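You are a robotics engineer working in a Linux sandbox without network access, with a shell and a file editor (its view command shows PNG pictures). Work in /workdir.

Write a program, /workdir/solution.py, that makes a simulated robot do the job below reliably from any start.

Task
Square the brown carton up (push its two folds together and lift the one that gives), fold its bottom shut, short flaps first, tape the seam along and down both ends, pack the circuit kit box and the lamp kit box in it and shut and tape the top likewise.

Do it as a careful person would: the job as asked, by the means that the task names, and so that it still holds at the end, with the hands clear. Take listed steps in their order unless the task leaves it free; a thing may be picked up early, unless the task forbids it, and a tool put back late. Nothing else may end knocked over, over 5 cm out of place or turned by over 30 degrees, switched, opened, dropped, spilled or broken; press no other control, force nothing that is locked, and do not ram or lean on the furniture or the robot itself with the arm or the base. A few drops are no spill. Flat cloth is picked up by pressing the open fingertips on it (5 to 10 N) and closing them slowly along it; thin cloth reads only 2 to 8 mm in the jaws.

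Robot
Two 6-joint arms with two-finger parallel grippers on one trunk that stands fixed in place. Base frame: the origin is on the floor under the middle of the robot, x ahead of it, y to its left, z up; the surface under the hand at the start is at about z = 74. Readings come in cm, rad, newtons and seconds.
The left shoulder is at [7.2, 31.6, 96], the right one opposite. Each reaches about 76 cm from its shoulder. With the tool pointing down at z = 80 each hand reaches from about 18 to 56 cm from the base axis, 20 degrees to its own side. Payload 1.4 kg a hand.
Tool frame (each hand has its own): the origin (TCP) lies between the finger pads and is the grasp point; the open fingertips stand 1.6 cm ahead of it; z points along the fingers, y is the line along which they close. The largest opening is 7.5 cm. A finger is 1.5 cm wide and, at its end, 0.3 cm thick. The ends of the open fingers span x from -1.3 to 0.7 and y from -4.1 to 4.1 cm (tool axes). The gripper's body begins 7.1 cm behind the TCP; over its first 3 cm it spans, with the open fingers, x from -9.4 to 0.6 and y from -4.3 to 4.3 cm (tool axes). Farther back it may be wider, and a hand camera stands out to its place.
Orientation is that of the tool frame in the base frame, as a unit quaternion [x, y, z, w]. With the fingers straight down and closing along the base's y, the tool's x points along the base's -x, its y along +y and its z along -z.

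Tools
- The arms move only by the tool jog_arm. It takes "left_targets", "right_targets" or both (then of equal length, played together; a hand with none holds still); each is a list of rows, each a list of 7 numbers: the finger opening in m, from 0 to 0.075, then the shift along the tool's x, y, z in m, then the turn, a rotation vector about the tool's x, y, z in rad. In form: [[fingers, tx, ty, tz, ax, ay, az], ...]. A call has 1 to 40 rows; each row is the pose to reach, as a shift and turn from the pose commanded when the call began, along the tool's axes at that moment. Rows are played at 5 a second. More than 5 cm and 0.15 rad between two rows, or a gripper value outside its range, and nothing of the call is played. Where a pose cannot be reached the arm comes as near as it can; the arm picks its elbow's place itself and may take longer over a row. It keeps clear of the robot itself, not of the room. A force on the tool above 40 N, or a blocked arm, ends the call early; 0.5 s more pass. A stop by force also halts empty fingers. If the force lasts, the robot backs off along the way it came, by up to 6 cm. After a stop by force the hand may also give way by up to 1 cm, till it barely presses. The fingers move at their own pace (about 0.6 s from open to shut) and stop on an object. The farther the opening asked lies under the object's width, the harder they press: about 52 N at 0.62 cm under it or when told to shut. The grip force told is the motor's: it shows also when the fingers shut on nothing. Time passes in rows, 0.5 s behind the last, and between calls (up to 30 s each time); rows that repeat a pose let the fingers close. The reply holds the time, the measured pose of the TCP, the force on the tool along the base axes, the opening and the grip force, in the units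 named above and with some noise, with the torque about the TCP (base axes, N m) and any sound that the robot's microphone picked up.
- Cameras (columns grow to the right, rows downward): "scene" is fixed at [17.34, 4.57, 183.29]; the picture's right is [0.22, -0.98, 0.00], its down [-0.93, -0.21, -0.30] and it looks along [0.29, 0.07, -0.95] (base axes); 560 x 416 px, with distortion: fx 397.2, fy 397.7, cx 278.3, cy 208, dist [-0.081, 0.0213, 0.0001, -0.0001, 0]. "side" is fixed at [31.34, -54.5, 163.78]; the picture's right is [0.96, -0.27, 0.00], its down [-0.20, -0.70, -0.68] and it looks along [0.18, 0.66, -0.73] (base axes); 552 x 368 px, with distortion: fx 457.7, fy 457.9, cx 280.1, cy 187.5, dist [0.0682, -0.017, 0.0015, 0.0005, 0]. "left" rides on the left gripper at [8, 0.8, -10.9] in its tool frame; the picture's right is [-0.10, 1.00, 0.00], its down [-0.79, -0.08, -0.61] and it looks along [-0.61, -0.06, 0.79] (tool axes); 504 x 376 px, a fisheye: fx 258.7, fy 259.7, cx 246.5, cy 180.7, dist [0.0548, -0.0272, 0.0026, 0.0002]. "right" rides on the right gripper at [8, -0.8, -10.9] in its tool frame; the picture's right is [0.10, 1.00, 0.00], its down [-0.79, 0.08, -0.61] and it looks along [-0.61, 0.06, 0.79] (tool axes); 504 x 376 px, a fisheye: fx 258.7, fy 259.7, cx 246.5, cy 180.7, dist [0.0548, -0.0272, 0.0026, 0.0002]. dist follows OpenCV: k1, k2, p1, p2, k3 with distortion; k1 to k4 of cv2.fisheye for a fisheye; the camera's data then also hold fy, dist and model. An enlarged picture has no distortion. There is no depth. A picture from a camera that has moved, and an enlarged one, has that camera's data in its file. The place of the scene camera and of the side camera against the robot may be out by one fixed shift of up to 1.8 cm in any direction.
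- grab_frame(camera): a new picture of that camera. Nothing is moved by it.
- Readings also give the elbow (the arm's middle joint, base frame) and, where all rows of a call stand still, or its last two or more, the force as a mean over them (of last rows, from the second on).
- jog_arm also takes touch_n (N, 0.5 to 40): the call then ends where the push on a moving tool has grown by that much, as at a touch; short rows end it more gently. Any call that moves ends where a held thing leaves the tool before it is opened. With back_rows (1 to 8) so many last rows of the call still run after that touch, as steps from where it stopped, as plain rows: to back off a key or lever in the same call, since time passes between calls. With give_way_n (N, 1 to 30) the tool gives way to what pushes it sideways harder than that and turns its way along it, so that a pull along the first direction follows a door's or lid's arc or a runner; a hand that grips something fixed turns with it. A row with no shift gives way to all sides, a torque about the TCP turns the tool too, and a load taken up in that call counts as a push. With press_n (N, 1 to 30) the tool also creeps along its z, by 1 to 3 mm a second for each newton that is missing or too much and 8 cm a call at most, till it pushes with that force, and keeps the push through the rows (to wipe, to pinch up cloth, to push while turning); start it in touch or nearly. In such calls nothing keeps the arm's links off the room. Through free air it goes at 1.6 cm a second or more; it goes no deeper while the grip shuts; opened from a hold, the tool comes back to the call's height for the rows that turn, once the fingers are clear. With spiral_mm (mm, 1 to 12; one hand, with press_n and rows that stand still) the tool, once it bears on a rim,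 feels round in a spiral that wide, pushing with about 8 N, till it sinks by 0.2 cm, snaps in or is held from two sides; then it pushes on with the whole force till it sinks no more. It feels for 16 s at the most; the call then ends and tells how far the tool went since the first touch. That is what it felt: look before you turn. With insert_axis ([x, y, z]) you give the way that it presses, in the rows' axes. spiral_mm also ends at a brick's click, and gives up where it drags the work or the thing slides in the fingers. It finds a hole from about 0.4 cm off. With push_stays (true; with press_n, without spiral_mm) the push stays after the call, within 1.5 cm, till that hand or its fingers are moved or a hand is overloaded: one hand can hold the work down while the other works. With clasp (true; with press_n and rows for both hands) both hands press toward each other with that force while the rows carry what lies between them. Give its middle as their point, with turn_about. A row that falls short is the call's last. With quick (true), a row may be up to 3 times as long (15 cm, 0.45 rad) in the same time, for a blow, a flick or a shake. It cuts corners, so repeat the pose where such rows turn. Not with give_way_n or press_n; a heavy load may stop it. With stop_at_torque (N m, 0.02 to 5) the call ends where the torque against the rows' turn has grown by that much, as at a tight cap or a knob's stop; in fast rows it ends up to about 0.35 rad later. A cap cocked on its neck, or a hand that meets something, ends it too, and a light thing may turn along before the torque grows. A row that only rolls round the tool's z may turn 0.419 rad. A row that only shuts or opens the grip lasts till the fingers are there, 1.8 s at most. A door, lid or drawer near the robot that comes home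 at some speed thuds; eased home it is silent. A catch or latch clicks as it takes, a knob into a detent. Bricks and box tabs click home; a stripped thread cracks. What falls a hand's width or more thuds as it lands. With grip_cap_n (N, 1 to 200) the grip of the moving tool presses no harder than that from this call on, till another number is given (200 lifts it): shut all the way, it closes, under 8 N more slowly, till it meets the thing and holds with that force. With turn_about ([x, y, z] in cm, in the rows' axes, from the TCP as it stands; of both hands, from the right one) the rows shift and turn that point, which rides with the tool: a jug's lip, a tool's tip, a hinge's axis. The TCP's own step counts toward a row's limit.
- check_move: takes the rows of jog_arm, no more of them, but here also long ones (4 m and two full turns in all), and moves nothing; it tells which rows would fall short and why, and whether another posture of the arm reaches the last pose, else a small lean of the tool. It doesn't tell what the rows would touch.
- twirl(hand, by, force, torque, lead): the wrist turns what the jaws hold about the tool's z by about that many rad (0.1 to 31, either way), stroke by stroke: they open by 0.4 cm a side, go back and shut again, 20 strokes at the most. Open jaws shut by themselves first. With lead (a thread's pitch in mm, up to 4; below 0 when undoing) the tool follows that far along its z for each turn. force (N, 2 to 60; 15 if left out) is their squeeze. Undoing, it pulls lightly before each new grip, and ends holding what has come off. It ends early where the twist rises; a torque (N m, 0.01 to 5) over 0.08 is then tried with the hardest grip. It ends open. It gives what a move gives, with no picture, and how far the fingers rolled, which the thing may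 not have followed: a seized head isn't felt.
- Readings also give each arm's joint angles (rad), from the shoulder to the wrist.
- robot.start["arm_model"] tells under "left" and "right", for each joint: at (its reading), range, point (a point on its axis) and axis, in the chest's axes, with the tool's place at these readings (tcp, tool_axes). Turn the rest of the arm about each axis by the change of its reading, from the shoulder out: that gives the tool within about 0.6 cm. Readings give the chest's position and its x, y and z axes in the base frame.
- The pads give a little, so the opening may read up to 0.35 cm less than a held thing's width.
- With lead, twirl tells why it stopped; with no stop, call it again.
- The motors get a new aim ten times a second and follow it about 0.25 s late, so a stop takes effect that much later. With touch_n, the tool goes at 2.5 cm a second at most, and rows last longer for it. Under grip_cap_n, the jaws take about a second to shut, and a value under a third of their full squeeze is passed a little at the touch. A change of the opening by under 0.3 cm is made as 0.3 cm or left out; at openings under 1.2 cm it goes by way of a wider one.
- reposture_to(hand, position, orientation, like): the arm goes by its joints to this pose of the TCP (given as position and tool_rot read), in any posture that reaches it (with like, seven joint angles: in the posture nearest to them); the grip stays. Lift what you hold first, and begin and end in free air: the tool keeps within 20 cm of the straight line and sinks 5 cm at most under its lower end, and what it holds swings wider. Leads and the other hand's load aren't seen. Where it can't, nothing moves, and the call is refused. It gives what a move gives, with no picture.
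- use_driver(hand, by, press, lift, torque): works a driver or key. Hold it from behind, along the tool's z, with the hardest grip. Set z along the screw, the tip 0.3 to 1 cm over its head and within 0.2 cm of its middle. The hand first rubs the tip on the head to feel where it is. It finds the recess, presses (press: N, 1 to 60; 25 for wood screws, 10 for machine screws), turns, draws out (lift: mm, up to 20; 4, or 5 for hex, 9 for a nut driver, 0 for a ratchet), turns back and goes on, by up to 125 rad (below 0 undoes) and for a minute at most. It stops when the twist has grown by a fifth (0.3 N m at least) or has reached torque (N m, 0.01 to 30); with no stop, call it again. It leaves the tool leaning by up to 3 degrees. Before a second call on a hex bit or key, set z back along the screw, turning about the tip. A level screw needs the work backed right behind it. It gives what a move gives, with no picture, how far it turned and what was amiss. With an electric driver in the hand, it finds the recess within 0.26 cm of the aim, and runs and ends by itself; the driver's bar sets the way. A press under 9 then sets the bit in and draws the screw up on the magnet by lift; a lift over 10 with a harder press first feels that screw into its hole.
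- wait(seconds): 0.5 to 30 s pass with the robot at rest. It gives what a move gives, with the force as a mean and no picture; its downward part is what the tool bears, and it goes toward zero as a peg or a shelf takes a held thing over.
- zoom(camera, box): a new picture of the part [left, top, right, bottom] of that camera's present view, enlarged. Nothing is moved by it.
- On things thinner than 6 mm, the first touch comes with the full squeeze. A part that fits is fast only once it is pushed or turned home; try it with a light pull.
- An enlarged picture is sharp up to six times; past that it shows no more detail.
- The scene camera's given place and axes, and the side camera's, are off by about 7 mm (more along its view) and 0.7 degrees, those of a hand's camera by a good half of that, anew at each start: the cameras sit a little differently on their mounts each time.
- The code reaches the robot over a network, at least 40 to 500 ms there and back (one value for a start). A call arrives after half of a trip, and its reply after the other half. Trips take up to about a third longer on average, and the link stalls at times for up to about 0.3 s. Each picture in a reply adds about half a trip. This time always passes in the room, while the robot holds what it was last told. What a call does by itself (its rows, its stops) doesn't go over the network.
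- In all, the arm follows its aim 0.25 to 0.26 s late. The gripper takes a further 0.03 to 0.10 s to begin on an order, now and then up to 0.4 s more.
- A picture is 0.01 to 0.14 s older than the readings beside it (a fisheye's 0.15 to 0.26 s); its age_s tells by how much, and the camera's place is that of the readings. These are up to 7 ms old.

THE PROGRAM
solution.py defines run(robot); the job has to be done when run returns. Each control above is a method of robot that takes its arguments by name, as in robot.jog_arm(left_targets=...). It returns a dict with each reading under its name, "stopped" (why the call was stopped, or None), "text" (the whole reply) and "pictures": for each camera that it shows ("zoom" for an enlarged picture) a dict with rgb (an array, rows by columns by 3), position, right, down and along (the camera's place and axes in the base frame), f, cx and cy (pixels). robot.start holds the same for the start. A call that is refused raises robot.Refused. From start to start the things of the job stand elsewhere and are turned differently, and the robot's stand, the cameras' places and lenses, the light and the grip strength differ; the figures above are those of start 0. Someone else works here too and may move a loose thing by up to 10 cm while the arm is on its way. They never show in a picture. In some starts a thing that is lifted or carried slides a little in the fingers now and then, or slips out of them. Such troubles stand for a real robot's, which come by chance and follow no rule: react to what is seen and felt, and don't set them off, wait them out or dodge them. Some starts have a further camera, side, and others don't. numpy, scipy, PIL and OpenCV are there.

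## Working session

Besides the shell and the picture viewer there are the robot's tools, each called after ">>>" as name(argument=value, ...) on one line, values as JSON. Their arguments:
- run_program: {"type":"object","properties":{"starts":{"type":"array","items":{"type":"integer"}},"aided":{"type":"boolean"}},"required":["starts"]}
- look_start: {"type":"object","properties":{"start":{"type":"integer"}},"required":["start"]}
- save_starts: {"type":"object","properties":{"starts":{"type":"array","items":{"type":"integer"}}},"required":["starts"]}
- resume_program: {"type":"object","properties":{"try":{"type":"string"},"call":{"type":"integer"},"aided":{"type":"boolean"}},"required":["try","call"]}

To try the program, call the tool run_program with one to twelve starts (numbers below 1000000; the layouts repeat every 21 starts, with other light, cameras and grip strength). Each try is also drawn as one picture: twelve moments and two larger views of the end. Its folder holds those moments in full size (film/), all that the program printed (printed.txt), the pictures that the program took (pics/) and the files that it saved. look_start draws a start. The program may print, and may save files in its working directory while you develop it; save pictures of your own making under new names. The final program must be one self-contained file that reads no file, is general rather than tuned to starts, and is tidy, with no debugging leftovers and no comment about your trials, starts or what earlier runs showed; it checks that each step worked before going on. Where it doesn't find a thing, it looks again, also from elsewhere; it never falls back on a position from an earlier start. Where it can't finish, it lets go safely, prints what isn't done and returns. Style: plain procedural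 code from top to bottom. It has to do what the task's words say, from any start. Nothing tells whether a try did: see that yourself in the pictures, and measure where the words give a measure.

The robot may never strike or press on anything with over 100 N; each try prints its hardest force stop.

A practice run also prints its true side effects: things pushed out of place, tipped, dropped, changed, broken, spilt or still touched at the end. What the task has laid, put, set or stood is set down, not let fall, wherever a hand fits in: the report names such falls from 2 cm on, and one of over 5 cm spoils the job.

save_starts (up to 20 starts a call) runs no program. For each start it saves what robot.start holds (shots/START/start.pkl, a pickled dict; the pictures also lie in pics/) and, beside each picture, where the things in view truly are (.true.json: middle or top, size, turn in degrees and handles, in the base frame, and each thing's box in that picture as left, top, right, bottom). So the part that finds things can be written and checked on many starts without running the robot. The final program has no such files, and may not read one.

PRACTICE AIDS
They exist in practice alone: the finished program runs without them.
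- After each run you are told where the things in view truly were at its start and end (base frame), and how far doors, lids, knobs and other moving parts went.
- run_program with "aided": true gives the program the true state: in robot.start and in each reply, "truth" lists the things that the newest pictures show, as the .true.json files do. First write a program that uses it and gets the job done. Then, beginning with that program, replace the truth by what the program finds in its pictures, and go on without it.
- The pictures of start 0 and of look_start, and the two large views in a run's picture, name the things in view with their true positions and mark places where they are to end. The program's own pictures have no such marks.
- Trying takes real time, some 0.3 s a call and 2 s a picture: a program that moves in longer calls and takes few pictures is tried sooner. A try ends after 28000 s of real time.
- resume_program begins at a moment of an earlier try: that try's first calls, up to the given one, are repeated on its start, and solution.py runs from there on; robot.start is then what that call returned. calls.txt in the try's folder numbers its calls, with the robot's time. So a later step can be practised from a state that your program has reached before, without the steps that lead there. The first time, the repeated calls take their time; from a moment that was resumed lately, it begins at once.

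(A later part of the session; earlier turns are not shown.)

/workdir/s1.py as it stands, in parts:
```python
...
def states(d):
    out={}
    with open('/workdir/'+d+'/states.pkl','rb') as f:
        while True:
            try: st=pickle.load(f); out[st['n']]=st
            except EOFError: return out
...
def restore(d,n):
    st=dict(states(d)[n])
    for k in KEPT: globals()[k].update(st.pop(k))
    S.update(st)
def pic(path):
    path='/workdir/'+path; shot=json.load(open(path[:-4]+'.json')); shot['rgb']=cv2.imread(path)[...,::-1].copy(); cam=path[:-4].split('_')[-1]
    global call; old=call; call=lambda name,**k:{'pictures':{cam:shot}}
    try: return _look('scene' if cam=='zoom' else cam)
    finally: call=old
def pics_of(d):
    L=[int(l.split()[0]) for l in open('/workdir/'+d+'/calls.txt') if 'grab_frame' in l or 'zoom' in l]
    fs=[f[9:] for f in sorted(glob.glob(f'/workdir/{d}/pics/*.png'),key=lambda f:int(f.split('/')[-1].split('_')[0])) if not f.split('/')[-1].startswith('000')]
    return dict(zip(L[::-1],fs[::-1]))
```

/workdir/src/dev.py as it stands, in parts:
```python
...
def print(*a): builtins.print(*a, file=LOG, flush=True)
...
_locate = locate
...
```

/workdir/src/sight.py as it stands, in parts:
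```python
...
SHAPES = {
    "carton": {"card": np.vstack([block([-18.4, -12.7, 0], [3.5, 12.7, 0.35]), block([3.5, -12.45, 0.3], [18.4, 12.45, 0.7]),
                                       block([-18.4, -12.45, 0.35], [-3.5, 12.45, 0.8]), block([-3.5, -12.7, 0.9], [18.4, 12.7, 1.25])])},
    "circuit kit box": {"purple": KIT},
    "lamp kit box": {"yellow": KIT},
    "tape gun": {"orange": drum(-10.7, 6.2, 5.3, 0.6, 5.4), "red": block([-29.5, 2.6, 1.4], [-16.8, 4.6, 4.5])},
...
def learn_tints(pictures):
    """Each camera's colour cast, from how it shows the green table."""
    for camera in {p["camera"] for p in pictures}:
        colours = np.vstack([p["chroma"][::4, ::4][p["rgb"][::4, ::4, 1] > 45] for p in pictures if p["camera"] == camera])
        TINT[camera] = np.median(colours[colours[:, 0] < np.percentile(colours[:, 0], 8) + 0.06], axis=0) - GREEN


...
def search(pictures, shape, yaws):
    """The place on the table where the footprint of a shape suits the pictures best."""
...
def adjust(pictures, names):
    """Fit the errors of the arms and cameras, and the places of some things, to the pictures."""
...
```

```bash
cd /workdir && cat src/motion.py src/dev.py none.py dry.py; ls runs | tail -14; ls runs/103_start52; tail -5 runs/103_start52/calls.txt; cat runs/103_start52/printed.txt; tail -5 runs/103_start52/log.txt
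```

```text
# ---------------------------------------------------------------- moving

STATE = {}
NO_PUSH = (np.zeros(3), np.array([0.0, 0.0, 1.6]))


class Stuck(Exception):
    """A step could not be done."""


class Dropped(Stuck):
    """A thing has left the hand that carried it."""


def note(reply):
    """Keep the readings of a reply."""
    STATE["heard"] = STATE.get("heard", "") + str(reply.get("heard") or "")
    for hand, arm in ARM.items():
        if hand + "_position" in reply:
            arm["read"] = frame(reply[hand + "_position"], Rotation.from_quat(reply[hand + "_tool_rot"]).as_matrix())
            arm["q"] = joints(hand, arm["read"])[0]
            arm["pose"] = true_pose(hand, arm["q"])
            arm["force"] = np.array(reply[hand + "_force"])
            arm["gap"] = reply[hand + "_finger_gap"]
            arm["posture"] = list(reply[hand + "_joint angles"])
    return reply


def call(name, **arguments):
    return note(getattr(STATE["robot"], name)(**arguments))


def adopt(hand, sent):
    """Take a pose, as the controller reads it, for the commanded one."""
    ARM[hand].update(sent=sent, aim=true_pose(hand, joints(hand, sent)[0]), trim=np.zeros(6), lead=np.zeros(6), push=NO_PUSH)


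def resync(hand):
    """Give the controller the last pose again as an absolute one, so that what it was told is known exactly."""
    arm = ARM[hand]
    print("resync", hand, f1(miss(hand))) #D
    arm["lost"] = True
    with contextlib.suppress(STATE["robot"].Refused):
        call("reposture_to", hand=hand, position=arm["sent"][:3, 3].tolist(), like=arm["posture"],
             orientation=Rotation.from_matrix(arm["sent"][:3, :3]).as_quat().tolist())
        arm["lost"] = False
    if arm["lost"]: print("!! resync refused") #D


def lead(hand, T, force, spot):
    """How far each soft joint has to be told beyond its place to bear its load and to exert a force with a spot of the tool;
    never so far that the controller takes the arm for blocked."""
    P, A, _ = chain(hand, joints(hand, T)[0])
    weight, centre = ARM[hand]["load"]
    bend = (torques(P, A, force, at(T, spot)) + torques(P, A, weight * UP, at(T, centre))) / STIFF
    return bend / max(1, np.abs(bend).max() / 0.305)


def lag(hand):
    """How far each joint is from where the aim needs it, leaving out the direction in which the tool pushes."""
    arm = ARM[hand]
    force, spot = arm["push"]
    along = force / max(np.linalg.norm(force), 1e-9)
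    short = along * (along @ (at(arm["pose"], spot) - at(arm["aim"], spot)))
    return reading_for(hand, frame(short) @ arm["aim"])[0] - arm["q"]


def move(left=None, right=None, step=3.0, turn=0.12, hold=0, fresh=False, learn=(), **options):
    """Move one hand or both through waypoints; tell why the move was stopped, if it was.

    A waypoint is a pose, (pose, opening), (pose, opening, force) or (pose, opening, force, spot of the tool that exerts
    it); an opening of None stays as it is. The hands reach their n-th waypoints together, slowly where one comes close
    to the robot's beam. The hands named in learn add their present lag to a trim of their joints, which lasts until a
    move is fresh.
    """
    ways = {hand: way if isinstance(way, list) else [way] for hand, way in zip(HANDS, (left, right)) if way is not None}
    count = max(map(len, ways.values()))
    knots = {}
    for hand, way in ways.items():
        arm = ARM[hand]
        trim = np.clip(arm["trim"] + lag(hand), -0.2, 0.2) if hand in learn else arm["trim"]
        knots[hand] = [{key: arm[key] for key in ("aim", "grip", "lead", "trim")}]
        for i, point in enumerate(way + way[-1:] * (count - len(way))):
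            point = point if isinstance(point, tuple) else (point,)
            pose, grip, force, spot = point + (None, *NO_PUSH)[len(point) - 1:]
            knots[hand].append({"aim": pose, "grip": knots[hand][-1]["grip"] if grip is None else grip, "push": (force, spot),
                                "lead": lead(hand, pose, force, spot), "trim": trim * (1 - fresh * (i + 1) / count)})
    path = {hand: [] for hand in knots}
    for i in range(count):
        parts = 1
        for hand, k in knots.items():
            a, b = k[i:i + 2]
            far, angle = apart(a["aim"], b["aim"])
            more = np.abs(a["lead"] + a["trim"] - b["lead"] - b["trim"]) @ [50, 50, 40, 25, 18, 5]
            safe = max(0.5, 1.2 * min(from_beam(hand, blend(a["aim"], b["aim"], s)) for s in (0, 0.5, 1)) - 1)
            parts = max(parts, int(np.ceil(max((far + more / 3) / step, (angle + more / 25) / turn, (far + 6 * angle) / safe))))
        for hand, k in knots.items():
            for s in np.arange(1, parts + 1) / parts:
                row = {key: k[i][key] + s * (k[i + 1][key] - k[i][key]) for key in ("grip", "lead", "trim")}
                row.update(aim=blend(k[i]["aim"], k[i + 1]["aim"], s), push=k[i + 1]["push"])
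                row["sent"] = chain(hand, np.clip(reading_for(hand, row["aim"])[0] + row["lead"] + row["trim"], LOW, HIGH))[2]
                path[hand].append(row)
    for rows in path.values():
        rows += rows[-1:] * hold
    return play(path, options)


def check_loads(stopped):
    for hand, arm in ARM.items():
        if arm.get("held") and (arm["gap"] < 1 or f"({hand} hand): the held thing left" in stopped):
            name = arm["held"]["name"]
            arm.update(held=None, load=(0.0, np.zeros(3)))
            raise Dropped(f"the {name} slipped out of the fingers")


def short_rows(path):
    """The same path, with more rows wherever a step is too long for the controller."""
    fine, last = {hand: [] for hand in path}, {hand: ARM[hand] for hand in path}
    for rows in (dict(zip(path, rows)) for rows in zip(*path.values())):
        parts = 1 + int(np.max([np.divide(apart(last[hand]["sent"], row["sent"]), (4.9, 0.148)) for hand, row in rows.items()]))
        for hand, row in rows.items():
            fine[hand] += [{**row, "sent": blend(last[hand]["sent"], row["sent"], s / parts)} for s in range(1, parts + 1)]
        last = rows
    return fine


def play(path, options):
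    """Send the rows of a path, in as many calls as it takes. A hand that cannot reach a row stays at the one before."""
    goals = {hand: rows[-1]["aim"] for hand, rows in path.items()}
    while any(path.values()):
        path = short_rows(path)
        done, targets = min(40, *map(len, path.values())), {}
        for hand, rows in path.items():
            steps = [(row["grip"], inv(ARM[hand]["sent"]) @ row["sent"]) for row in rows[:done]]
            targets[hand + "_targets"] = [[float(np.clip(grip, 0, 7.5)) / 100, *(D[:3, 3] / 100).tolist(), *turn_of(D).tolist()] for grip, D in steps]
        reply = call("jog_arm", **targets, **options)
        stopped = reply["stopped"] or ""
        short = dict(re.findall(r"(left|right) hand out of reach.*?row (\d+)", reply["text"]))
        done = min([done, *map(int, re.findall(r"row (\d+)", stopped)[:1] or short.values())])
        for hand in short: print(f"[{S['n']}] SHORT", hand, done, "of", len(path[hand]), re.search(hand + " hand out of reach.*", reply["text"]).group(0)[55:200]) #D
        for hand, rows in path.items():
            arm = ARM[hand]
            if stopped:
                adopt(hand, arm["read"])
            elif hand in short:
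                arm.update(rows[done - 2] if done > 1 else {})
                rows[done:] = [{**{key: arm[key] for key in row}, "grip": row["grip"]} for row in rows[done:]]
            else:
                arm.update(rows[done - 1])
            arm["grip"] = rows[done - 1]["grip"]
            if stopped or short:
                resync(hand)
        check_loads(stopped)
        if stopped and "held thing left" not in stopped:
            return stopped
        path = {hand: rows[done:] for hand, rows in path.items()}
    return "out of reach" if any(np.dot(apart(ARM[hand]["aim"], goal), [1, 6]) > 1.5 for hand, goal in goals.items()) else None


def miss(hand):
    """How far the tool is from its aim."""
    return ARM[hand]["pose"][:3, 3] - ARM[hand]["aim"][:3, 3]


def settle(*hands, rounds=3, within=0.15):
    """Trim the joints until the tools are at their aims."""
    for _ in range(rounds):
        ways = {}
        for hand in hands:
            arm = ARM[hand]
            if np.dot(apart(arm["pose"], true_pose(hand, arm["q"] + lag(hand))), [1, 6]) > within:
                ways[hand] = (arm["aim"], None, *arm["push"])
        if not ways or move(**ways, step=1.0, hold=1, learn=hands):
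            break


def shifted(hand, by):
    return frame(by) @ ARM[hand]["aim"]



import time, pickle, builtins, os
np.set_printoptions(precision=2, suppress=True, linewidth=150)
LOG = open("log.txt", "a"); DRY = bool(os.environ.get("DRY"))
def print(*a): builtins.print(*a, file=LOG, flush=True)
PICS = False; S = STATE; KEPT = ("ARM", "MOUNT", "TINT", "PLACE", "SHAPES")
def f1(v, n=1): return ",".join(f"{x:.{n}f}" for x in v)
def seen(r):
    if "truth" in r:
        S.setdefault("truth", {}).update({t["name"]: t for t in r["truth"]})
        if r.get("pictures"): S["seen"] = {t["name"] for t in r["truth"]}
_begin, _call, _play, _find, _calibrate, _look = begin, call, play, find, calibrate, look
def begin(robot):
    if RESUME:
        import base64
        st = pickle.loads(base64.b64decode(RESUME))
        for k in KEPT: globals()[k].update(st.pop(k))
        for k in list(PLACE):
            if k not in st["placed"]: del PLACE[k]
        S.update(st, robot=robot)
        if not DRY: note(robot.start)
    else: S.update(n=0); _begin(robot)
    seen(robot.start); watch(robot.start)
def watch(r):
    if DRY: return
    for t in r.get("truth", []):
        n = t["name"].replace("red ", "")
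        if n not in ("tape gun", "circuit kit box", "lamp kit box", "brown carton"): continue
        c = np.array(t["centre"]); h = next((h for h in HANDS if (ARM[h].get("held") or {}).get("name") == n), None)
        if h: c = at(inv(ARM[h]["pose"]), mine(c))
        old = S.setdefault("watch", {}).get(n); key = h or "-"
        if old and old[0] == key:
            d = np.linalg.norm(c - old[1])
            if d < (1.3 if h else 1.0): continue
            if n == "brown carton" and abs(c[2] - old[1][2]) > 3 and S.get("step") not in (1, 2, 5): print(f"[{S['n']}] ** carton tipped")
            if h or n != "brown carton" or min(np.linalg.norm(ARM[k]["pose"][:3, 3] - c) for k in HANDS) > 28 and d > 2:
                if n not in S.get("packed", []) or h: print(f"[{S['n']}] ** {n} {'slid in hand' if h else 'moved'} {f1(c - old[1])} tilt {t.get('tilt')}")
        S["watch"][n] = (key, c)
def record():
    with open("states.pkl", "ab") as f: pickle.dump({**{k: v for k, v in S.items() if k != "robot"}, **{k: globals()[k] for k in KEPT}, "placed": list(PLACE)}, f)
def call(name, **kw):
    record(); S["n"] += 1
    r = _call(name, **kw); seen(r); watch(r)
    for h in HANDS:
        if h + "_ft_torque" in r: ARM[h]["torque"] = np.array(r[h + "_ft_torque"])
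    if r.get("heard") and "rip" not in str(r["heard"]): print(f"[{S['n']}] heard", r["heard"])
    if r.get("stopped") and "as was asked" not in r["stopped"]: print(f"[{S['n']}] STOP", r["stopped"][:150])
    return r
def play(path, options):
    for h, rows in path.items():
        m = min(margin(h, r["aim"]) for r in rows); c = min(clear(h, r["aim"], r["grip"], [b for n in PLACE if n not in ("carton", S.get("busy")) for b in boxes_of(n)]) for r in rows)
        if m < 1 or c < 0.3: print(f"!! [{S['n']}] {h} margin {m:.1f} clear {c:.1f}", np.degrees(reading_for(h, min((r["aim"] for r in rows), key=lambda T: margin(h, T)))[0]).round())
    n = len(next(iter(path.values())))
    g = min(hand_gap(a["sent"], b["sent"], a["grip"], b["grip"]) for a, b in zip(*(path.get(h, [ARM[h]] * n) for h in HANDS)))
    if g < 3.1: print(f"!! [{S['n']}] hands {g:.1f}")
    return _play(path, options)
def find(name, hands=HANDS):
    if DRY: return placed(*PLACE[name])
    n = S["n"]; old = PLACE.get(name); T = _find(name, hands)
    if S["n"] - n > 1 and old is not None: print(f"[{S['n']}] find {name} took {S['n'] - n} calls", f1(old), "->", f1(PLACE[name]))
    return T
_locate = locate
def locate(p, s, g, *a): return np.array(g, float) if DRY else _locate(p, s, g, *a)
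def look(*a, **k): return None if DRY else _look(*a, **k)
def calibrate():
    if DRY:
        L = pickle.load(open("/workdir/layouts.pkl", "rb"))[int(os.environ["DRY"]) % 21]; PLACE.update(L["places"]); S["room"] = L["room"]; park(*HANDS); return
    _calibrate(); print(f"[{S['n']}] calibrated", *(f1(np.degrees(ARM[h]["zero"])) for h in HANDS), *map(f1, PLACE.values()))
    if "brown carton back wall" in S.get("truth", {}):
        b = S["truth"]["brown carton back wall"]; y = np.degrees(np.arctan2(b["axis"][1], b["axis"][0])) + 90
        S["G"] = placed(*PLACE["carton"]) @ frame([7.5, 0, 0], rot("z", .55)) @ inv(placed(*b["centre"][:2], y))
def mine(p): return at(S.get("G", np.eye(4)), p)
def show(tag="", hands=HANDS):
    out = f"[{S['n']}] {tag} "
    for h in hands:
        h = {"l": "left", "r": "right"}.get(h, h); a = ARM[h]
        out += f"{h[0].upper()} {f1(a['pose'][:3,3])} e{f1(miss(h))}/{np.degrees(apart(a['pose'],a['aim'])[1]):.0f} F{f1(a['force'],0)} g{a['gap']:.1f} "
    print(out)
def parts(tag=""):
    T = S.get("truth", {})
    if "brown carton" not in T: return
    g = lambda n: f"{T['brown carton ' + n]['now']:.0f}" if 'brown carton ' + n in S.get("seen", T) else "-"
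    c = T["brown carton"]
    print(f"[{S['n']}] {tag}", f"c {f1(cframe()[0])} y{c['yaw']:.0f} t{c['tilt']}", "wall", g("right wall"), g("left wall"),
          *(e[0] + "(lrfb) " + " ".join(g(f"{s} {e} flap") for s in ("left", "right", "front", "back")) for e in ("bottom", "top")))
def cframe():
    a, b = S["truth"]["brown carton"], S["truth"]["brown carton back wall"]
    return mine((np.array(a["centre"]) + b["centre"]) / 2), a["yaw"]
def snap(tag="", P=None, rad=24):
    if DRY: return
    if PICS: look("scene", bounds("carton")[0][:3, 3] if P is None else P, rad)
    parts(tag)
def gun_true(W):
    g = S["truth"]["red tape gun"]; c, h = (at(inv(W), mine(p)) for p in (g["centre"], g["handles"][0]))
    d = h - c; l = np.degrees(np.arctan2(d[0], d[2])) - 9.8; G = gun_at(np.eye(4), 0, 0, l)
    r = c - at(G, [-14.15, 5.2, 0]); r[1] = c[1] - d[1] * 14.15 / 9.3
    m = inv(deck()) @ ARM["right"]["pose"] @ inv(STATE["grasp"])
    return f"roller true {f1(r)} l{l:.0f} read {f1(m[:3,3])} l{np.degrees(np.arctan2(-m[0,0],-m[2,0])):.0f}"
def glook(tag, cam=None, s=-11, rad=10):
    if DRY: return
    W = deck()
    if PICS: look("scene", at(W, [0, 0, 3]), 26)
    if "red tape gun" not in S.get("truth", {}): print(f"[{S['n']}] {tag} {f1(roller(W))}", S["heard"][S.get("told", 0):]); S["told"] = len(S["heard"]); return
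    if cam and PICS: look2(cam, at(W, [s, 0, -2]), rad)
    c, y = cframe(); V = placed(*c[:2], y, S["top"]); V = V if V[:3, 0] @ W[:3, 0] > 0 else V @ frame([0, 0, 0], rot("z", 180))
    print(f"[{S['n']}] {tag} {gun_true(V)} F{f1(ARM['right']['force'] @ W[:3, :3], 0)} dc{f1(at(inv(W), c)[:2])} z{c[2]:.1f} y{y:.0f}", S["heard"][S.get("told", 0):]); S["told"] = len(S["heard"])
def look2(cam, P, rad):
    if DRY: return
    w = SIDE0 or S["robot"].start.get("pictures", {}).get("side")
    if not w: return
    m = project({"eye": given_pose(w), "lens": lens(w)}, P); h = w["f"] * rad / np.linalg.norm(np.subtract(P, w["position"]))
    try: call("zoom", camera="side", box=[int(v) for v in np.clip(np.r_[m - h, m + h], 0, [552, 368] * 2)])
    except S["robot"].Refused: pass
import runpy,numpy as np,pickle,json,glob,os,sys,builtins
d='/tmp/dry'+sys.argv[1]; os.makedirs(d,exist_ok=True); os.chdir(d); open('log.txt','w').close(); open('states.pkl','w').close()
os.environ["DRY"]=sys.argv[1]; g={}; exec(open('/workdir/solution.py').read(),g)
st=sys.argv[1]
start=pickle.load(open(f'/workdir/shots/{st}/start.pkl','rb'))
start['truth']=[t for f in glob.glob(f'/workdir/shots/{st}/pics/*.true.json') for t in json.load(open(f))['things']]
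class Fake:
    class Refused(Exception): pass
    def __getattr__(s,n):
        def f(**k):
            out={}
            for h,a in g['ARM'].items():
                T=a['sent']; grip=k[h+'_targets'][-1][0]*100 if h+'_targets' in k else a['grip']
                if h+'_targets' in k:
                    rows=np.array([[0]*7]+k[h+'_targets']); Ds=[g['twist'](np.r_[r[1:4]*100,r[4:]]) for r in rows]; T=T@Ds[-1]
                    for A,B in zip(Ds,Ds[1:]):
                        d,an=g['apart'](A,B)
                        if d>5 or an>.15: builtins.print('!! row too long',g['S']['n'],h,round(d,1),round(an,2))
                out.update({h+'_position':T[:3,3],h+'_tool_rot':g['Rotation'].from_matrix(T[:3,:3]).as_quat(),h+'_finger_gap':grip if grip>.1 or not g['S'].get('width') else g['S']['width']})
            return {**out,**{k:v for k,v in start.items() if 'joint' in k or 'force' in k},'stopped':None,'text':'','pictures':{**start['pictures'],'zoom':start['pictures']['scene']}}
        return f
r=Fake(); r.start=start
g['print']=lambda *a: builtins.print(*a) if str(a[0]).startswith(('!!','Stopped')) or 'margin' in map(str,a) else None
g['run'](r); builtins.print('dry ok, calls to',g['S']['n'])
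101_start2
102_start2
103_start42
103_start43
103_start44
103_start45
103_start46
103_start47
103_start48
103_start49
103_start50
103_start51
103_start52
103_start53
calls.txt
film
film.png
log.txt
pics
printed.txt
solution.py
states.pkl
35 44.9 s grab_frame
36 49.5 s jog_arm
37 49.6 s zoom
38 49.9 s zoom
39 50.0 s zoom
==== [0] find the things
```

```bash
cd /workdir && cat src/kin.py src/steps.py s1.py
```

```text
import contextlib
import itertools
import re

import cv2
import numpy as np
from scipy.optimize import minimize
from scipy.spatial.transform import Rotation


# All lengths are in cm. Poses are 4 x 4 matrices in the base frame.
HANDS = ("left", "right")
UP = np.array([0.0, 0.0, 1.0])
TABLE = 74.0
BASE = {"left": np.array([6.0, 30.0, 96.0]), "right": np.array([6.0, -30.0, 96.0])}
WRIST = np.array([-4.4, 0.0, -16.63])
TOOL0 = np.array([[0.0, 0, 1], [0, 1, 0], [-1, 0, 0]])
LOW = np.array([-2.57, -1.53, 0.33, -1.53, -1.53, -2.05])
HIGH = np.array([2.57, 2.05, 3.045, 1.53, 1.53, 2.05])
STIFF = np.array([250.0, 350.0, 350.0, 17.0, 15.0, 15.0])
FLEX = np.radians([0.0, 0.04, 0.035, 0.3, 0.2, 2.5])


# ---------------------------------------------------------------- geometry

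def unit(v):
    return np.asarray(v, float) / np.linalg.norm(v)


def cross(a, b):
    return np.array([a[1] * b[2] - a[2] * b[1], a[2] * b[0] - a[0] * b[2], a[0] * b[1] - a[1] * b[0]])


def spin(axis, rad):
    c, s = np.cos(rad), np.sin(rad)
    return np.array([[[1, 0, 0], [0, c, -s], [0, s, c]], [[c, 0, s], [0, 1, 0], [-s, 0, c]], [[c, -s, 0], [s, c, 0], [0, 0, 1]]]["xyz".index(axis)])


def rot(axis, deg):
    return spin(axis, np.radians(deg))


def frame(p, R=np.eye(3)):
    T = np.eye(4)
    T[:3, :3], T[:3, 3] = R, p
    return T


def twist(v):
    """The pose of a shift and a rotation vector."""
    return frame(v[:3], cv2.Rodrigues(np.array(v[3:6], float))[0])


def turn_of(R):
    return Rotation.from_matrix(R[:3, :3]).as_rotvec()


def at(T, p):
    return np.asarray(p, float) @ T[:3, :3].T + T[:3, 3]


def inv(T):
    return frame(-T[:3, 3] @ T[:3, :3], T[:3, :3].T)


def blend(A, B, s):
    R = A[:3, :3] @ cv2.Rodrigues(s * turn_of(inv(A) @ B))[0]
    return frame(A[:3, 3] + s * (B[:3, 3] - A[:3, 3]), R)


def apart(A, B):
    cosine = (np.trace(A[:3, :3].T @ B[:3, :3]) - 1) / 2
    return np.linalg.norm(A[:3, 3] - B[:3, 3]), np.arccos(np.clip(cosine, -1, 1))


def tool(heading, down, roll=0.0):
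    """Fingers along a compass heading and pitched down; at roll 0 the jaws are level and the camera is underneath."""
    return rot("z", heading) @ rot("y", down) @ rot("x", roll) @ TOOL0


def tip(point, R, spot=(-0.3, 0.0, 1.6)):
    """The tool pose that puts a spot of the tool (the fingertips if none is named) at a point."""
    return frame(np.asarray(point, float) - R @ spot, R)


# ---------------------------------------------------------------- arm model

def chain(hand, q):
    """Points on the six joint axes, the axes and the tool pose, for joint angles q."""
    R1 = spin("z", q[0])
    R2 = R1 @ spin("y", q[1])
    R3 = R2 @ spin("y", q[2] - np.pi / 2)
    R4 = R3 @ spin("y", q[3])
    R5 = R4 @ spin("z", q[4])
    R = R5 @ spin("x", q[5]) @ TOOL0
    shoulder = BASE[hand] + 2 * R1[:, 0]
    elbow = shoulder + 26.4 * R2[:, 2]
    cuff = elbow + R3 @ [24.5, 0, 6]
    wrist = cuff + 7.4 * R4[:, 0]
    points = np.array([BASE[hand], shoulder, elbow, cuff, wrist, wrist])
    axes = np.array([UP, R1[:, 1], R1[:, 1], R1[:, 1], R4[:, 2], R5[:, 0]])
    return points, axes, frame(wrist - R @ WRIST, R)


def joints(hand, T):
    """Joint angles for a tool pose, and the reach to spare."""
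    w = at(T, WRIST) - BASE[hand]
    a1 = np.arctan2(w[1], w[0])
    M = spin("z", -a1) @ T[:3, :3] @ TOOL0.T
    a5 = np.arcsin(np.clip(M[1, 0], -1, 1))
    pitch = np.arctan2(-M[2, 0], M[0, 0])
    a6 = np.arctan2(-M[1, 2], M[1, 1])
    r = np.hypot(w[0], w[1]) - 2.0 - 7.4 * np.cos(pitch)
    h = w[2] + 7.4 * np.sin(pitch)
    d = np.hypot(r, h)
    upper, fore = 26.4, np.hypot(24.5, 6.0)
    bend = np.arccos(np.clip((d * d - upper * upper - fore * fore) / (2 * upper * fore), -1, 1))
    a2 = np.arctan2(r, h) - np.arctan2(fore * np.sin(bend), upper + fore * np.cos(bend))
    a3 = bend + np.arctan2(6.0, 24.5)
    a4 = (pitch - (a2 + a3 - np.pi / 2) + np.pi) % (2 * np.pi) - np.pi
    return np.array([a1, a2, a3, a4, a5, a6]), upper + fore - d


def torques(points, axes, force, point):
    """Joint torques (N m) of a force (N) at a point."""
    return np.einsum("ij,ij->i", axes, np.cross(point - points, force)) / 100


def droop(hand, q):
    """How far the arm's own weight bends each joint behind its reading."""
    P, A, T = chain(hand, q)
    masses = [((P[1] + P[2]) / 2, 1.2), ((P[2] + P[3]) / 2, 1.0), ((P[3] + P[4]) / 2, 0.45), (P[4] + 3 * A[5], 0.4), (at(T, [-4, 0, -9]), 0.7)]
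    return FLEX * sum(torques(P, A, -9.8 * kg * UP, p) * (np.arange(6) <= link + 1) for link, (p, kg) in enumerate(masses))


ARM = {hand: {"zero": np.zeros(6), "stand": np.eye(4), "mount": np.eye(4), "load": (0.0, np.zeros(3))} for hand in HANDS}


def true_pose(hand, q):
    """Where the tool is when the joints read q."""
    return ARM[hand]["stand"] @ chain(hand, q + ARM[hand]["zero"] + droop(hand, q))[2]


def reading_for(hand, T):
    """What the joints read when the tool is at T, and the reach to spare."""
    q, spare = joints(hand, inv(ARM[hand]["stand"]) @ T)
    q = q - ARM[hand]["zero"]
    return q - droop(hand, q), spare


def margin(hand, T):
    """Room to the nearest joint limit in degrees; a centimetre of spare reach counts as 5."""
    q, spare = joints(hand, inv(ARM[hand]["stand"]) @ T)
    q = q - ARM[hand]["zero"]
    return min(np.degrees(min((q - LOW).min(), (HIGH - q).min())), 5 * spare)


def swing(hand, A, B, n=8):
    """Poses from A to B with the joints turning evenly."""
    a, b = reading_for(hand, A)[0], reading_for(hand, B)[0]
    return [true_pose(hand, a + s * (b - a)) for s in np.linspace(0, 1, n + 1)[1:-1]] + [B]


def aside(hand, T, deg):
    """A pose swung about the arm's first joint."""
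    return frame(BASE[hand], rot("z", deg)) @ frame(-BASE[hand]) @ T


def balls(hand, T, gap):
    """The hand, its camera and the forearm as rows of x, y, z and radius."""
    finger = [(-0.3, 1.0, 0.6), (-0.6, -0.5, 0.8), (-0.3, -2.5, 0.9), (-2.2, -2.5, 0.9), (-0.5, -5, 1.1), (-3, -5, 1.1),
              (-5, -5.5, 1.1), (-8.3, -7.3, 1.1), (-4.4, -7.3, 1.1), (-0.5, -7.3, 1.1)]
    side = 0.8 if hand == "left" else -0.8
    B = [[x, s * (gap / 2 + r - 0.4), z, r] for s in (-1, 1) for x, z, r in finger]
    B += [[x, y, -8.8, 1.5] for x in (-8, -4.4, -0.8) for y in (-2.9, 0, 2.9)]
    B += [[-4.4, 0, z, 3.2] for z in (-12, -16, -19.5)]
    B = np.array(B + [[2, side, -11.3, 0.7], [5, side, -11.3, 0.7], [8.6, side, -11.4, 1.7]])
    B[:, :3] = at(T, B[:, :3])
    P, A, _ = chain(hand, joints(hand, T)[0])
    arm = [[*(P[4] + 6 * A[4]), 3.5], [*P[3], 4.0]] + [[*(P[3] + s * (P[2] - P[3])), 3.8] for s in (0.25, 0.5, 0.75, 1)]
    return np.vstack([B, arm])


def gap_to(B, box, half):
    """Distance from each ball to a box with that pose and those half sizes."""
    q = np.abs(at(inv(box), B[:, :3])) - half
    return np.linalg.norm(np.maximum(q, 0), axis=1) + np.minimum(q.max(1), 0) - B[:, 3]


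def hand_gap(left, right, left_gap=0.0, right_gap=0.0):
    A, B = balls("left", left, left_gap), balls("right", right, right_gap)
    return (np.linalg.norm(A[:, None, :3] - B[None, :, :3], axis=2) - A[:, None, 3] - B[None, :, 3]).min()


BEAM = (frame([3, 0, 85]), np.array([13.5, 44, 4.5]))


def from_beam(hand, T):
    return gap_to(balls(hand, T, 5), *BEAM).min()


def clear(hand, T, gap, boxes=()):
    """Room between a hand and the table, its own upper arm, the robot's beam and the given boxes."""
    B = balls(hand, T, gap)
    behind = (B[:, :3] - T[:3, 3]) @ T[:3, 2] < -4
    shoulder, elbow = chain(hand, joints(hand, T)[0])[0][1:3]
    bone, rel = unit(elbow - shoulder), B[:35, :3] - shoulder
    own = np.linalg.norm(rel - np.outer(np.clip(rel @ bone, 0, 26), bone), axis=1) - B[:35, 3] - 4
    return min([(B[behind, 2] - B[behind, 3] - TABLE).min(), own.min()] + [gap_to(B, *box).min() for box in [BEAM, *boxes]])


def ease(hand, poses, gap=0.0, boxes=(), least=-np.inf):
    """How easily a hand takes some poses, up to 12: its joints' margin, with each centimetre of room counted as 5.
    The count is given up once it falls under the least that matters."""
    worst = 12.0
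    for T in poses:
        worst = min(worst, margin(hand, T)) if worst > least else worst
    for T in poses:
        worst = min(worst, 5 * clear(hand, T, gap, boxes)) if worst > least else worst
    return worst


def choose(options, score):
    """The best of some (cost, option) pairs, by score(option, least) less the cost, and its score."""
    best = (-np.inf, None, -np.inf)
    for cost, option in sorted(options, key=lambda pair: pair[0]):
        if 12 - cost <= best[0]:
            break
        value = score(option, best[0] + cost)
        if value - cost > best[0]:
            best = (value - cost, option, value)
    return best[1:]



# ---------------------------------------------------------------- the job

def unmoved():
    """Look whether the carton and the things round it are still where they were."""
    before, aims = PLACE["carton"], [arm["aim"] for arm in ARM.values()]
    strayed = take_stock()
    find("carton")
    parked = any(arm["aim"] is not aim for arm, aim in zip(ARM.values(), aims))
    return not strayed and not parked and (np.abs(PLACE["carton"] - before) < [1, 1, 4]).all()


def square_up():
    flat, angle, heights = SHAPES["carton"], 0, itertools.cycle((0.9, 0.7, 1.1))
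    for _ in range(12):
        if angle:
            C = placed(*PLACE["carton"], 7.65) @ inv(LYING)
            take_hold(C, angle)
        else:
            park(*HANDS)
            SHAPES["carton"] = flat
            take_stock()
            find("carton")
            place = squaring_place()
            make_room(place)
            if not unmoved() or np.abs(place - PLACE["carton"]).max() > 1 and not drag(place):
                continue
            C = find("carton")
            travel(left=backstop(C, -20, 3)[:2], right=cage(C, 20, 4, 10)[:2])
            if not unmoved():
                continue
            C = placed(*PLACE["carton"])
            if not open_up(C, next(heights)):
                continue
        lean_over(C, angle, 4)
        PLACE["carton"], SHAPES["carton"] = place_of(C @ LYING), tube(90)
        park(*HANDS)
        angle = wall_angle()
        if angle > 85:
            return
        if not angle:
            PLACE["carton"] = place_of(C)
    raise Stuck("the carton did not open")


def fold_shut(farthest):
    take_stock()
    see_flaps(0, (0, 0))
    fold_short(farthest)
    pinch_corner(deck())
    expect(0.12 < ARM["right"]["gap"] < 0.8 or DRY, "the short flaps did not fold")
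    take_stock(())
    swing_round(taping_place()[0] - [0, 0.5, 2])
    see_flaps(70, (27, 0))
    for _ in range(3):
        if fold_first():
            fold_second()
            if min(see_flaps(70, (46, 46))) > 25:
                return
        else:
            press_far_flap(farthest)
            see_flaps(70, (27, 0))
    raise Stuck("the long flaps did not fold")


def tape_shut():
    on_far_wall = False
    for _ in range(4):
        take_stock()
        line_up()
        hold_shut()
        see_flaps(90, (90, 90))
        try:
            take_gun()
            on_far_wall |= tape()
            put_back("right", STATE["home"])
        except Dropped:
            after_drop("right")
            move(left=raised("left", ARM["left"]["aim"], 8), step=1.5, fresh=True)
        if well_taped() and on_far_wall:
            return
    raise Stuck("the tape does not run all along the seam and down both ends")


def fill():
    take_stock()
    turn_over()
    see_flaps(0, (0, 0))
    park("left")
    take_stock()
    pack()
    slide(folding_place()[0])


def stand_clear():
    """Set down whatever is held, let go of the carton and take the hands away."""
    for hand, arm in ARM.items():
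        with contextlib.suppress(Stuck, STATE["robot"].Refused):
            if arm.get("held"):
                move(**{hand: raised(hand, arm["aim"], 10)}, step=1, fresh=True)
                put_back(hand)
            elif arm["grip"] < 2:
                move(**{hand: (arm["aim"], 2)}, hold=2)
            park(hand)


def run(robot):
    steps = [("find the things", calibrate), ("square the carton up", square_up), ("stand it bottom up", stand_up),
             ("fold the bottom shut", lambda: fold_shut(135)), ("tape the bottom", tape_shut), ("pack the kit boxes", fill),
             ("fold the top shut", lambda: fold_shut(118)), ("tape the top", tape_shut)]
    begin(robot)
    steps = steps[S.get("step", 0):] #D
    try:
        while steps:
            S["step"] = 8 - len(steps); print(f"==== [{S['n']}] {steps[0][0]}") #D
            steps[0][1]()
            steps.pop(0)
    except (Stuck, robot.Refused) as trouble:
        print(f"Stopped: {trouble}. Not done: {', '.join(name for name, _ in steps)}.")
        builtins.print(f"Stopped: {trouble}. Not done: {', '.join(name for name, _ in steps)}.") #D
        stand_clear()
import os
_src=''.join(open('/workdir/src/'+f).read() for f in open('/workdir/src/ORDER').read().split()); os.chdir('/tmp'); exec(_src)
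import builtins; print=builtins.print
def states(d):
    out={}
    with open('/workdir/'+d+'/states.pkl','rb') as f:
        while True:
            try: st=pickle.load(f); out[st['n']]=st
            except EOFError: return out
def rechroma(pics):
    for p in pics:
        logs=np.log(cv2.GaussianBlur(p["rgb"].astype(np.float32), (0, 0), 1.0) + 4); p['chroma']=logs[..., ::2] - logs[..., 1:2]
def overlay(pics,parts,out='/workdir/v/a.jpg',cols=4,w=400):
    ims=[]
    for p in pics:
        im=np.clip(p['rgb'][...,::-1]*1.3,0,255).astype(np.uint8).copy()
        for c,f in parts:
            i,n,o,_=outline(p,c,f,10); xy=project(p,dots(f))[i]
            for a,b,d in zip(xy,n,o): cv2.line(im,tuple(a.astype(int)),tuple((a+b*d*4).astype(int)),(255,0,0),2); cv2.circle(im,tuple(a.astype(int)),2,(255,255,255),-1)
        ims.append(cv2.resize(im,(w,w*3//4),interpolation=cv2.INTER_AREA))
    ims+= [ims[0]*0]*(-len(ims)%cols)
    cv2.imwrite(out,np.vstack([np.hstack(ims[i:i+cols]) for i in range(0,len(ims),cols)]))
def true_places(truth):
    c=truth['brown carton']; y=np.radians(c['yaw']); g=truth['red tape gun']
    return np.array([[c['centre'][0]+7.5*np.cos(y),c['centre'][1]+7.5*np.sin(y),c['yaw']]]+[(*truth[n]['centre'][:2],truth[n]['yaw']) for n in ('circuit kit box','lamp kit box')]+[[*at(placed(*g['centre'][:2],g['yaw']),[14.15,-5.2,0])[:2],g['yaw']]])
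import json,glob
def restore(d,n):
    st=dict(states(d)[n])
    for k in KEPT: globals()[k].update(st.pop(k))
    S.update(st)
def pic(path):
    path='/workdir/'+path; shot=json.load(open(path[:-4]+'.json')); shot['rgb']=cv2.imread(path)[...,::-1].copy(); cam=path[:-4].split('_')[-1]
    global call; old=call; call=lambda name,**k:{'pictures':{cam:shot}}
    try: return _look('scene' if cam=='zoom' else cam)
    finally: call=old
def pics_of(d):
    L=[int(l.split()[0]) for l in open('/workdir/'+d+'/calls.txt') if 'grab_frame' in l or 'zoom' in l]
    fs=[f[9:] for f in sorted(glob.glob(f'/workdir/{d}/pics/*.png'),key=lambda f:int(f.split('/')[-1].split('_')[0])) if not f.split('/')[-1].startswith('000')]
    return dict(zip(L[::-1],fs[::-1]))
```

```bash
cd /workdir && free -m; cat /sys/fs/cgroup/memory.max 2>/dev/null; ls -la --time-style=full-iso runs/103_start52 runs/103_start53 runs/103_start51 | head -40; cat > /tmp/cal.py <<'E'
exec(open('/workdir/s1.py').read())
import resource,sys
d='runs/103_start'+sys.argv[1]
st=states(d); P=pics_of(d); builtins.print(len(st), sorted(P))
pictures=[]
restore(d,38)
t=time.time()
for n in sorted(P):
    restore(d,min(n,38))
    pictures.append(pic(P[n]))
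builtins.print('rss',resource.getrusage(resource.RUSAGE_SELF).ru_maxrss/1000,[p['rgb'].shape for p in pictures][:8])
restore(d,38)
pictures=pictures[:-3]
learn_tints(pictures)
share=adjust(pictures,["carton", "circuit kit box", "lamp kit box"])
builtins.print('share',share,'rss',resource.getrusage(resource.RUSAGE_SELF).ru_maxrss/1000,time.time()-t)
gun = _locate(pictures, SHAPES["tape gun"], search(pictures, SHAPES["tape gun"], range(-180, 180, 6)))
builtins.print(gun,'rss',resource.getrusage(resource.RUSAGE_SELF).ru_maxrss/1000,time.time()-t)
E
python3 /tmp/cal.py 52
```

```text
               total        used        free      shared  buff/cache   available
Mem:            3984         338        3675          13         189        3646
Swap:              0           0           0
runs/103_start51:
total 93480
drwxr-xr-x   4 agent agent     4096 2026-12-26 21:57:11.809908388 +0000 .
drwxr-xr-x 180 agent agent     4096 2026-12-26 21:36:15.021964829 +0000 ..
-rw-r--r--   1 agent agent     8391 1970-01-01 00:00:00.000000000 +0000 calls.txt
drwxr-xr-x   2 agent agent     4096 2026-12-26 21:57:11.737908391 +0000 film
-rw-r--r--   1 agent agent  1257468 1970-01-01 00:00:00.000000000 +0000 film.png
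-rw-r--r--   1 agent agent    19889 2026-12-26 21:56:39.053909859 +0000 log.txt
drwxr-xr-x   2 agent agent    12288 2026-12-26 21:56:38.973909862 +0000 pics
-rw-r--r--   1 agent agent        0 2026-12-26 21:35:42.193966303 +0000 printed.txt
-rw-r--r--   1 agent agent   100644 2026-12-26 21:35:41.829404358 +0000 solution.py
-rw-r--r--   1 agent agent 94296240 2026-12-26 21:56:42.285909714 +0000 states.pkl

runs/103_start52:
total 1848
drwxr-xr-x   4 agent agent    4096 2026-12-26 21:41:06.361951745 +0000 .
drwxr-xr-x 180 agent agent    4096 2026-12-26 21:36:15.021964829 +0000 ..
-rw-r--r--   1 agent agent     688 1970-01-01 00:00:00.000000000 +0000 calls.txt
drwxr-xr-x   2 agent agent    4096 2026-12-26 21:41:05.997951761 +0000 film
-rw-r--r--   1 agent agent 1106953 1970-01-01 00:00:00.000000000 +0000 film.png
-rw-r--r--   1 agent agent      25 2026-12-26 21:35:55.593965701 +0000 log.txt
drwxr-xr-x   2 agent agent    4096 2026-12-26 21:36:43.433677325 +0000 pics
-rw-r--r--   1 agent agent       0 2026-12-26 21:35:55.189030131 +0000 printed.txt
-rw-r--r--   1 agent agent  100644 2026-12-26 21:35:54.830493812 +0000 solution.py
-rw-r--r--   1 agent agent  654931 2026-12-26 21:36:42.885963577 +0000 states.pkl

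runs/103_start53:
total 1804
drwxr-xr-x   4 agent agent    4096 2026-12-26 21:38:39.125958357 +0000 .
drwxr-xr-x 180 agent agent    4096 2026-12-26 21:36:15.021964829 +0000 ..
-rw-r--r--   1 agent agent     689 1970-01-01 00:00:00.000000000 +0000 calls.txt
drwxr-xr-x   2 agent agent    4096 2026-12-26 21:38:38.601958381 +0000 film
-rw-r--r--   1 agent agent 1067519 1970-01-01 00:00:00.000000000 +0000 film.png
-rw-r--r--   1 agent agent     105 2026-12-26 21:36:27.489964269 +0000 log.txt
drwxr-xr-x   2 agent agent    4096 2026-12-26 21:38:32.945958635 +0000 pics
-rw-r--r--   1 agent agent       0 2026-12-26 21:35:41.462836408 +0000 printed.txt
-rw-r--r--   1 agent agent  100644 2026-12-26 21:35:40.971876496 +0000 solution.py
-rw-r--r--   1 agent agent  651170 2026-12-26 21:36:27.489964269 +0000 states.pkl
39 [2, 3, 4, 5, 6, 7, 8, 9, 10, 11, 13, 14, 16, 17, 19, 20, 22, 23, 25, 26, 28, 29, 31, 32, 34, 35, 37, 38, 39]
rss 281.98 [(414, 560, 3), (414, 560, 3), (414, 560, 3), (414, 560, 3), (414, 560, 3), (414, 560, 3), (414, 560, 3), (414, 560, 3)]
share 0.9042443064182195 rss 495.904 5.963459730148315
[ 79.7  -44.45  -3.28] rss 615.508 8.520012617111206
```

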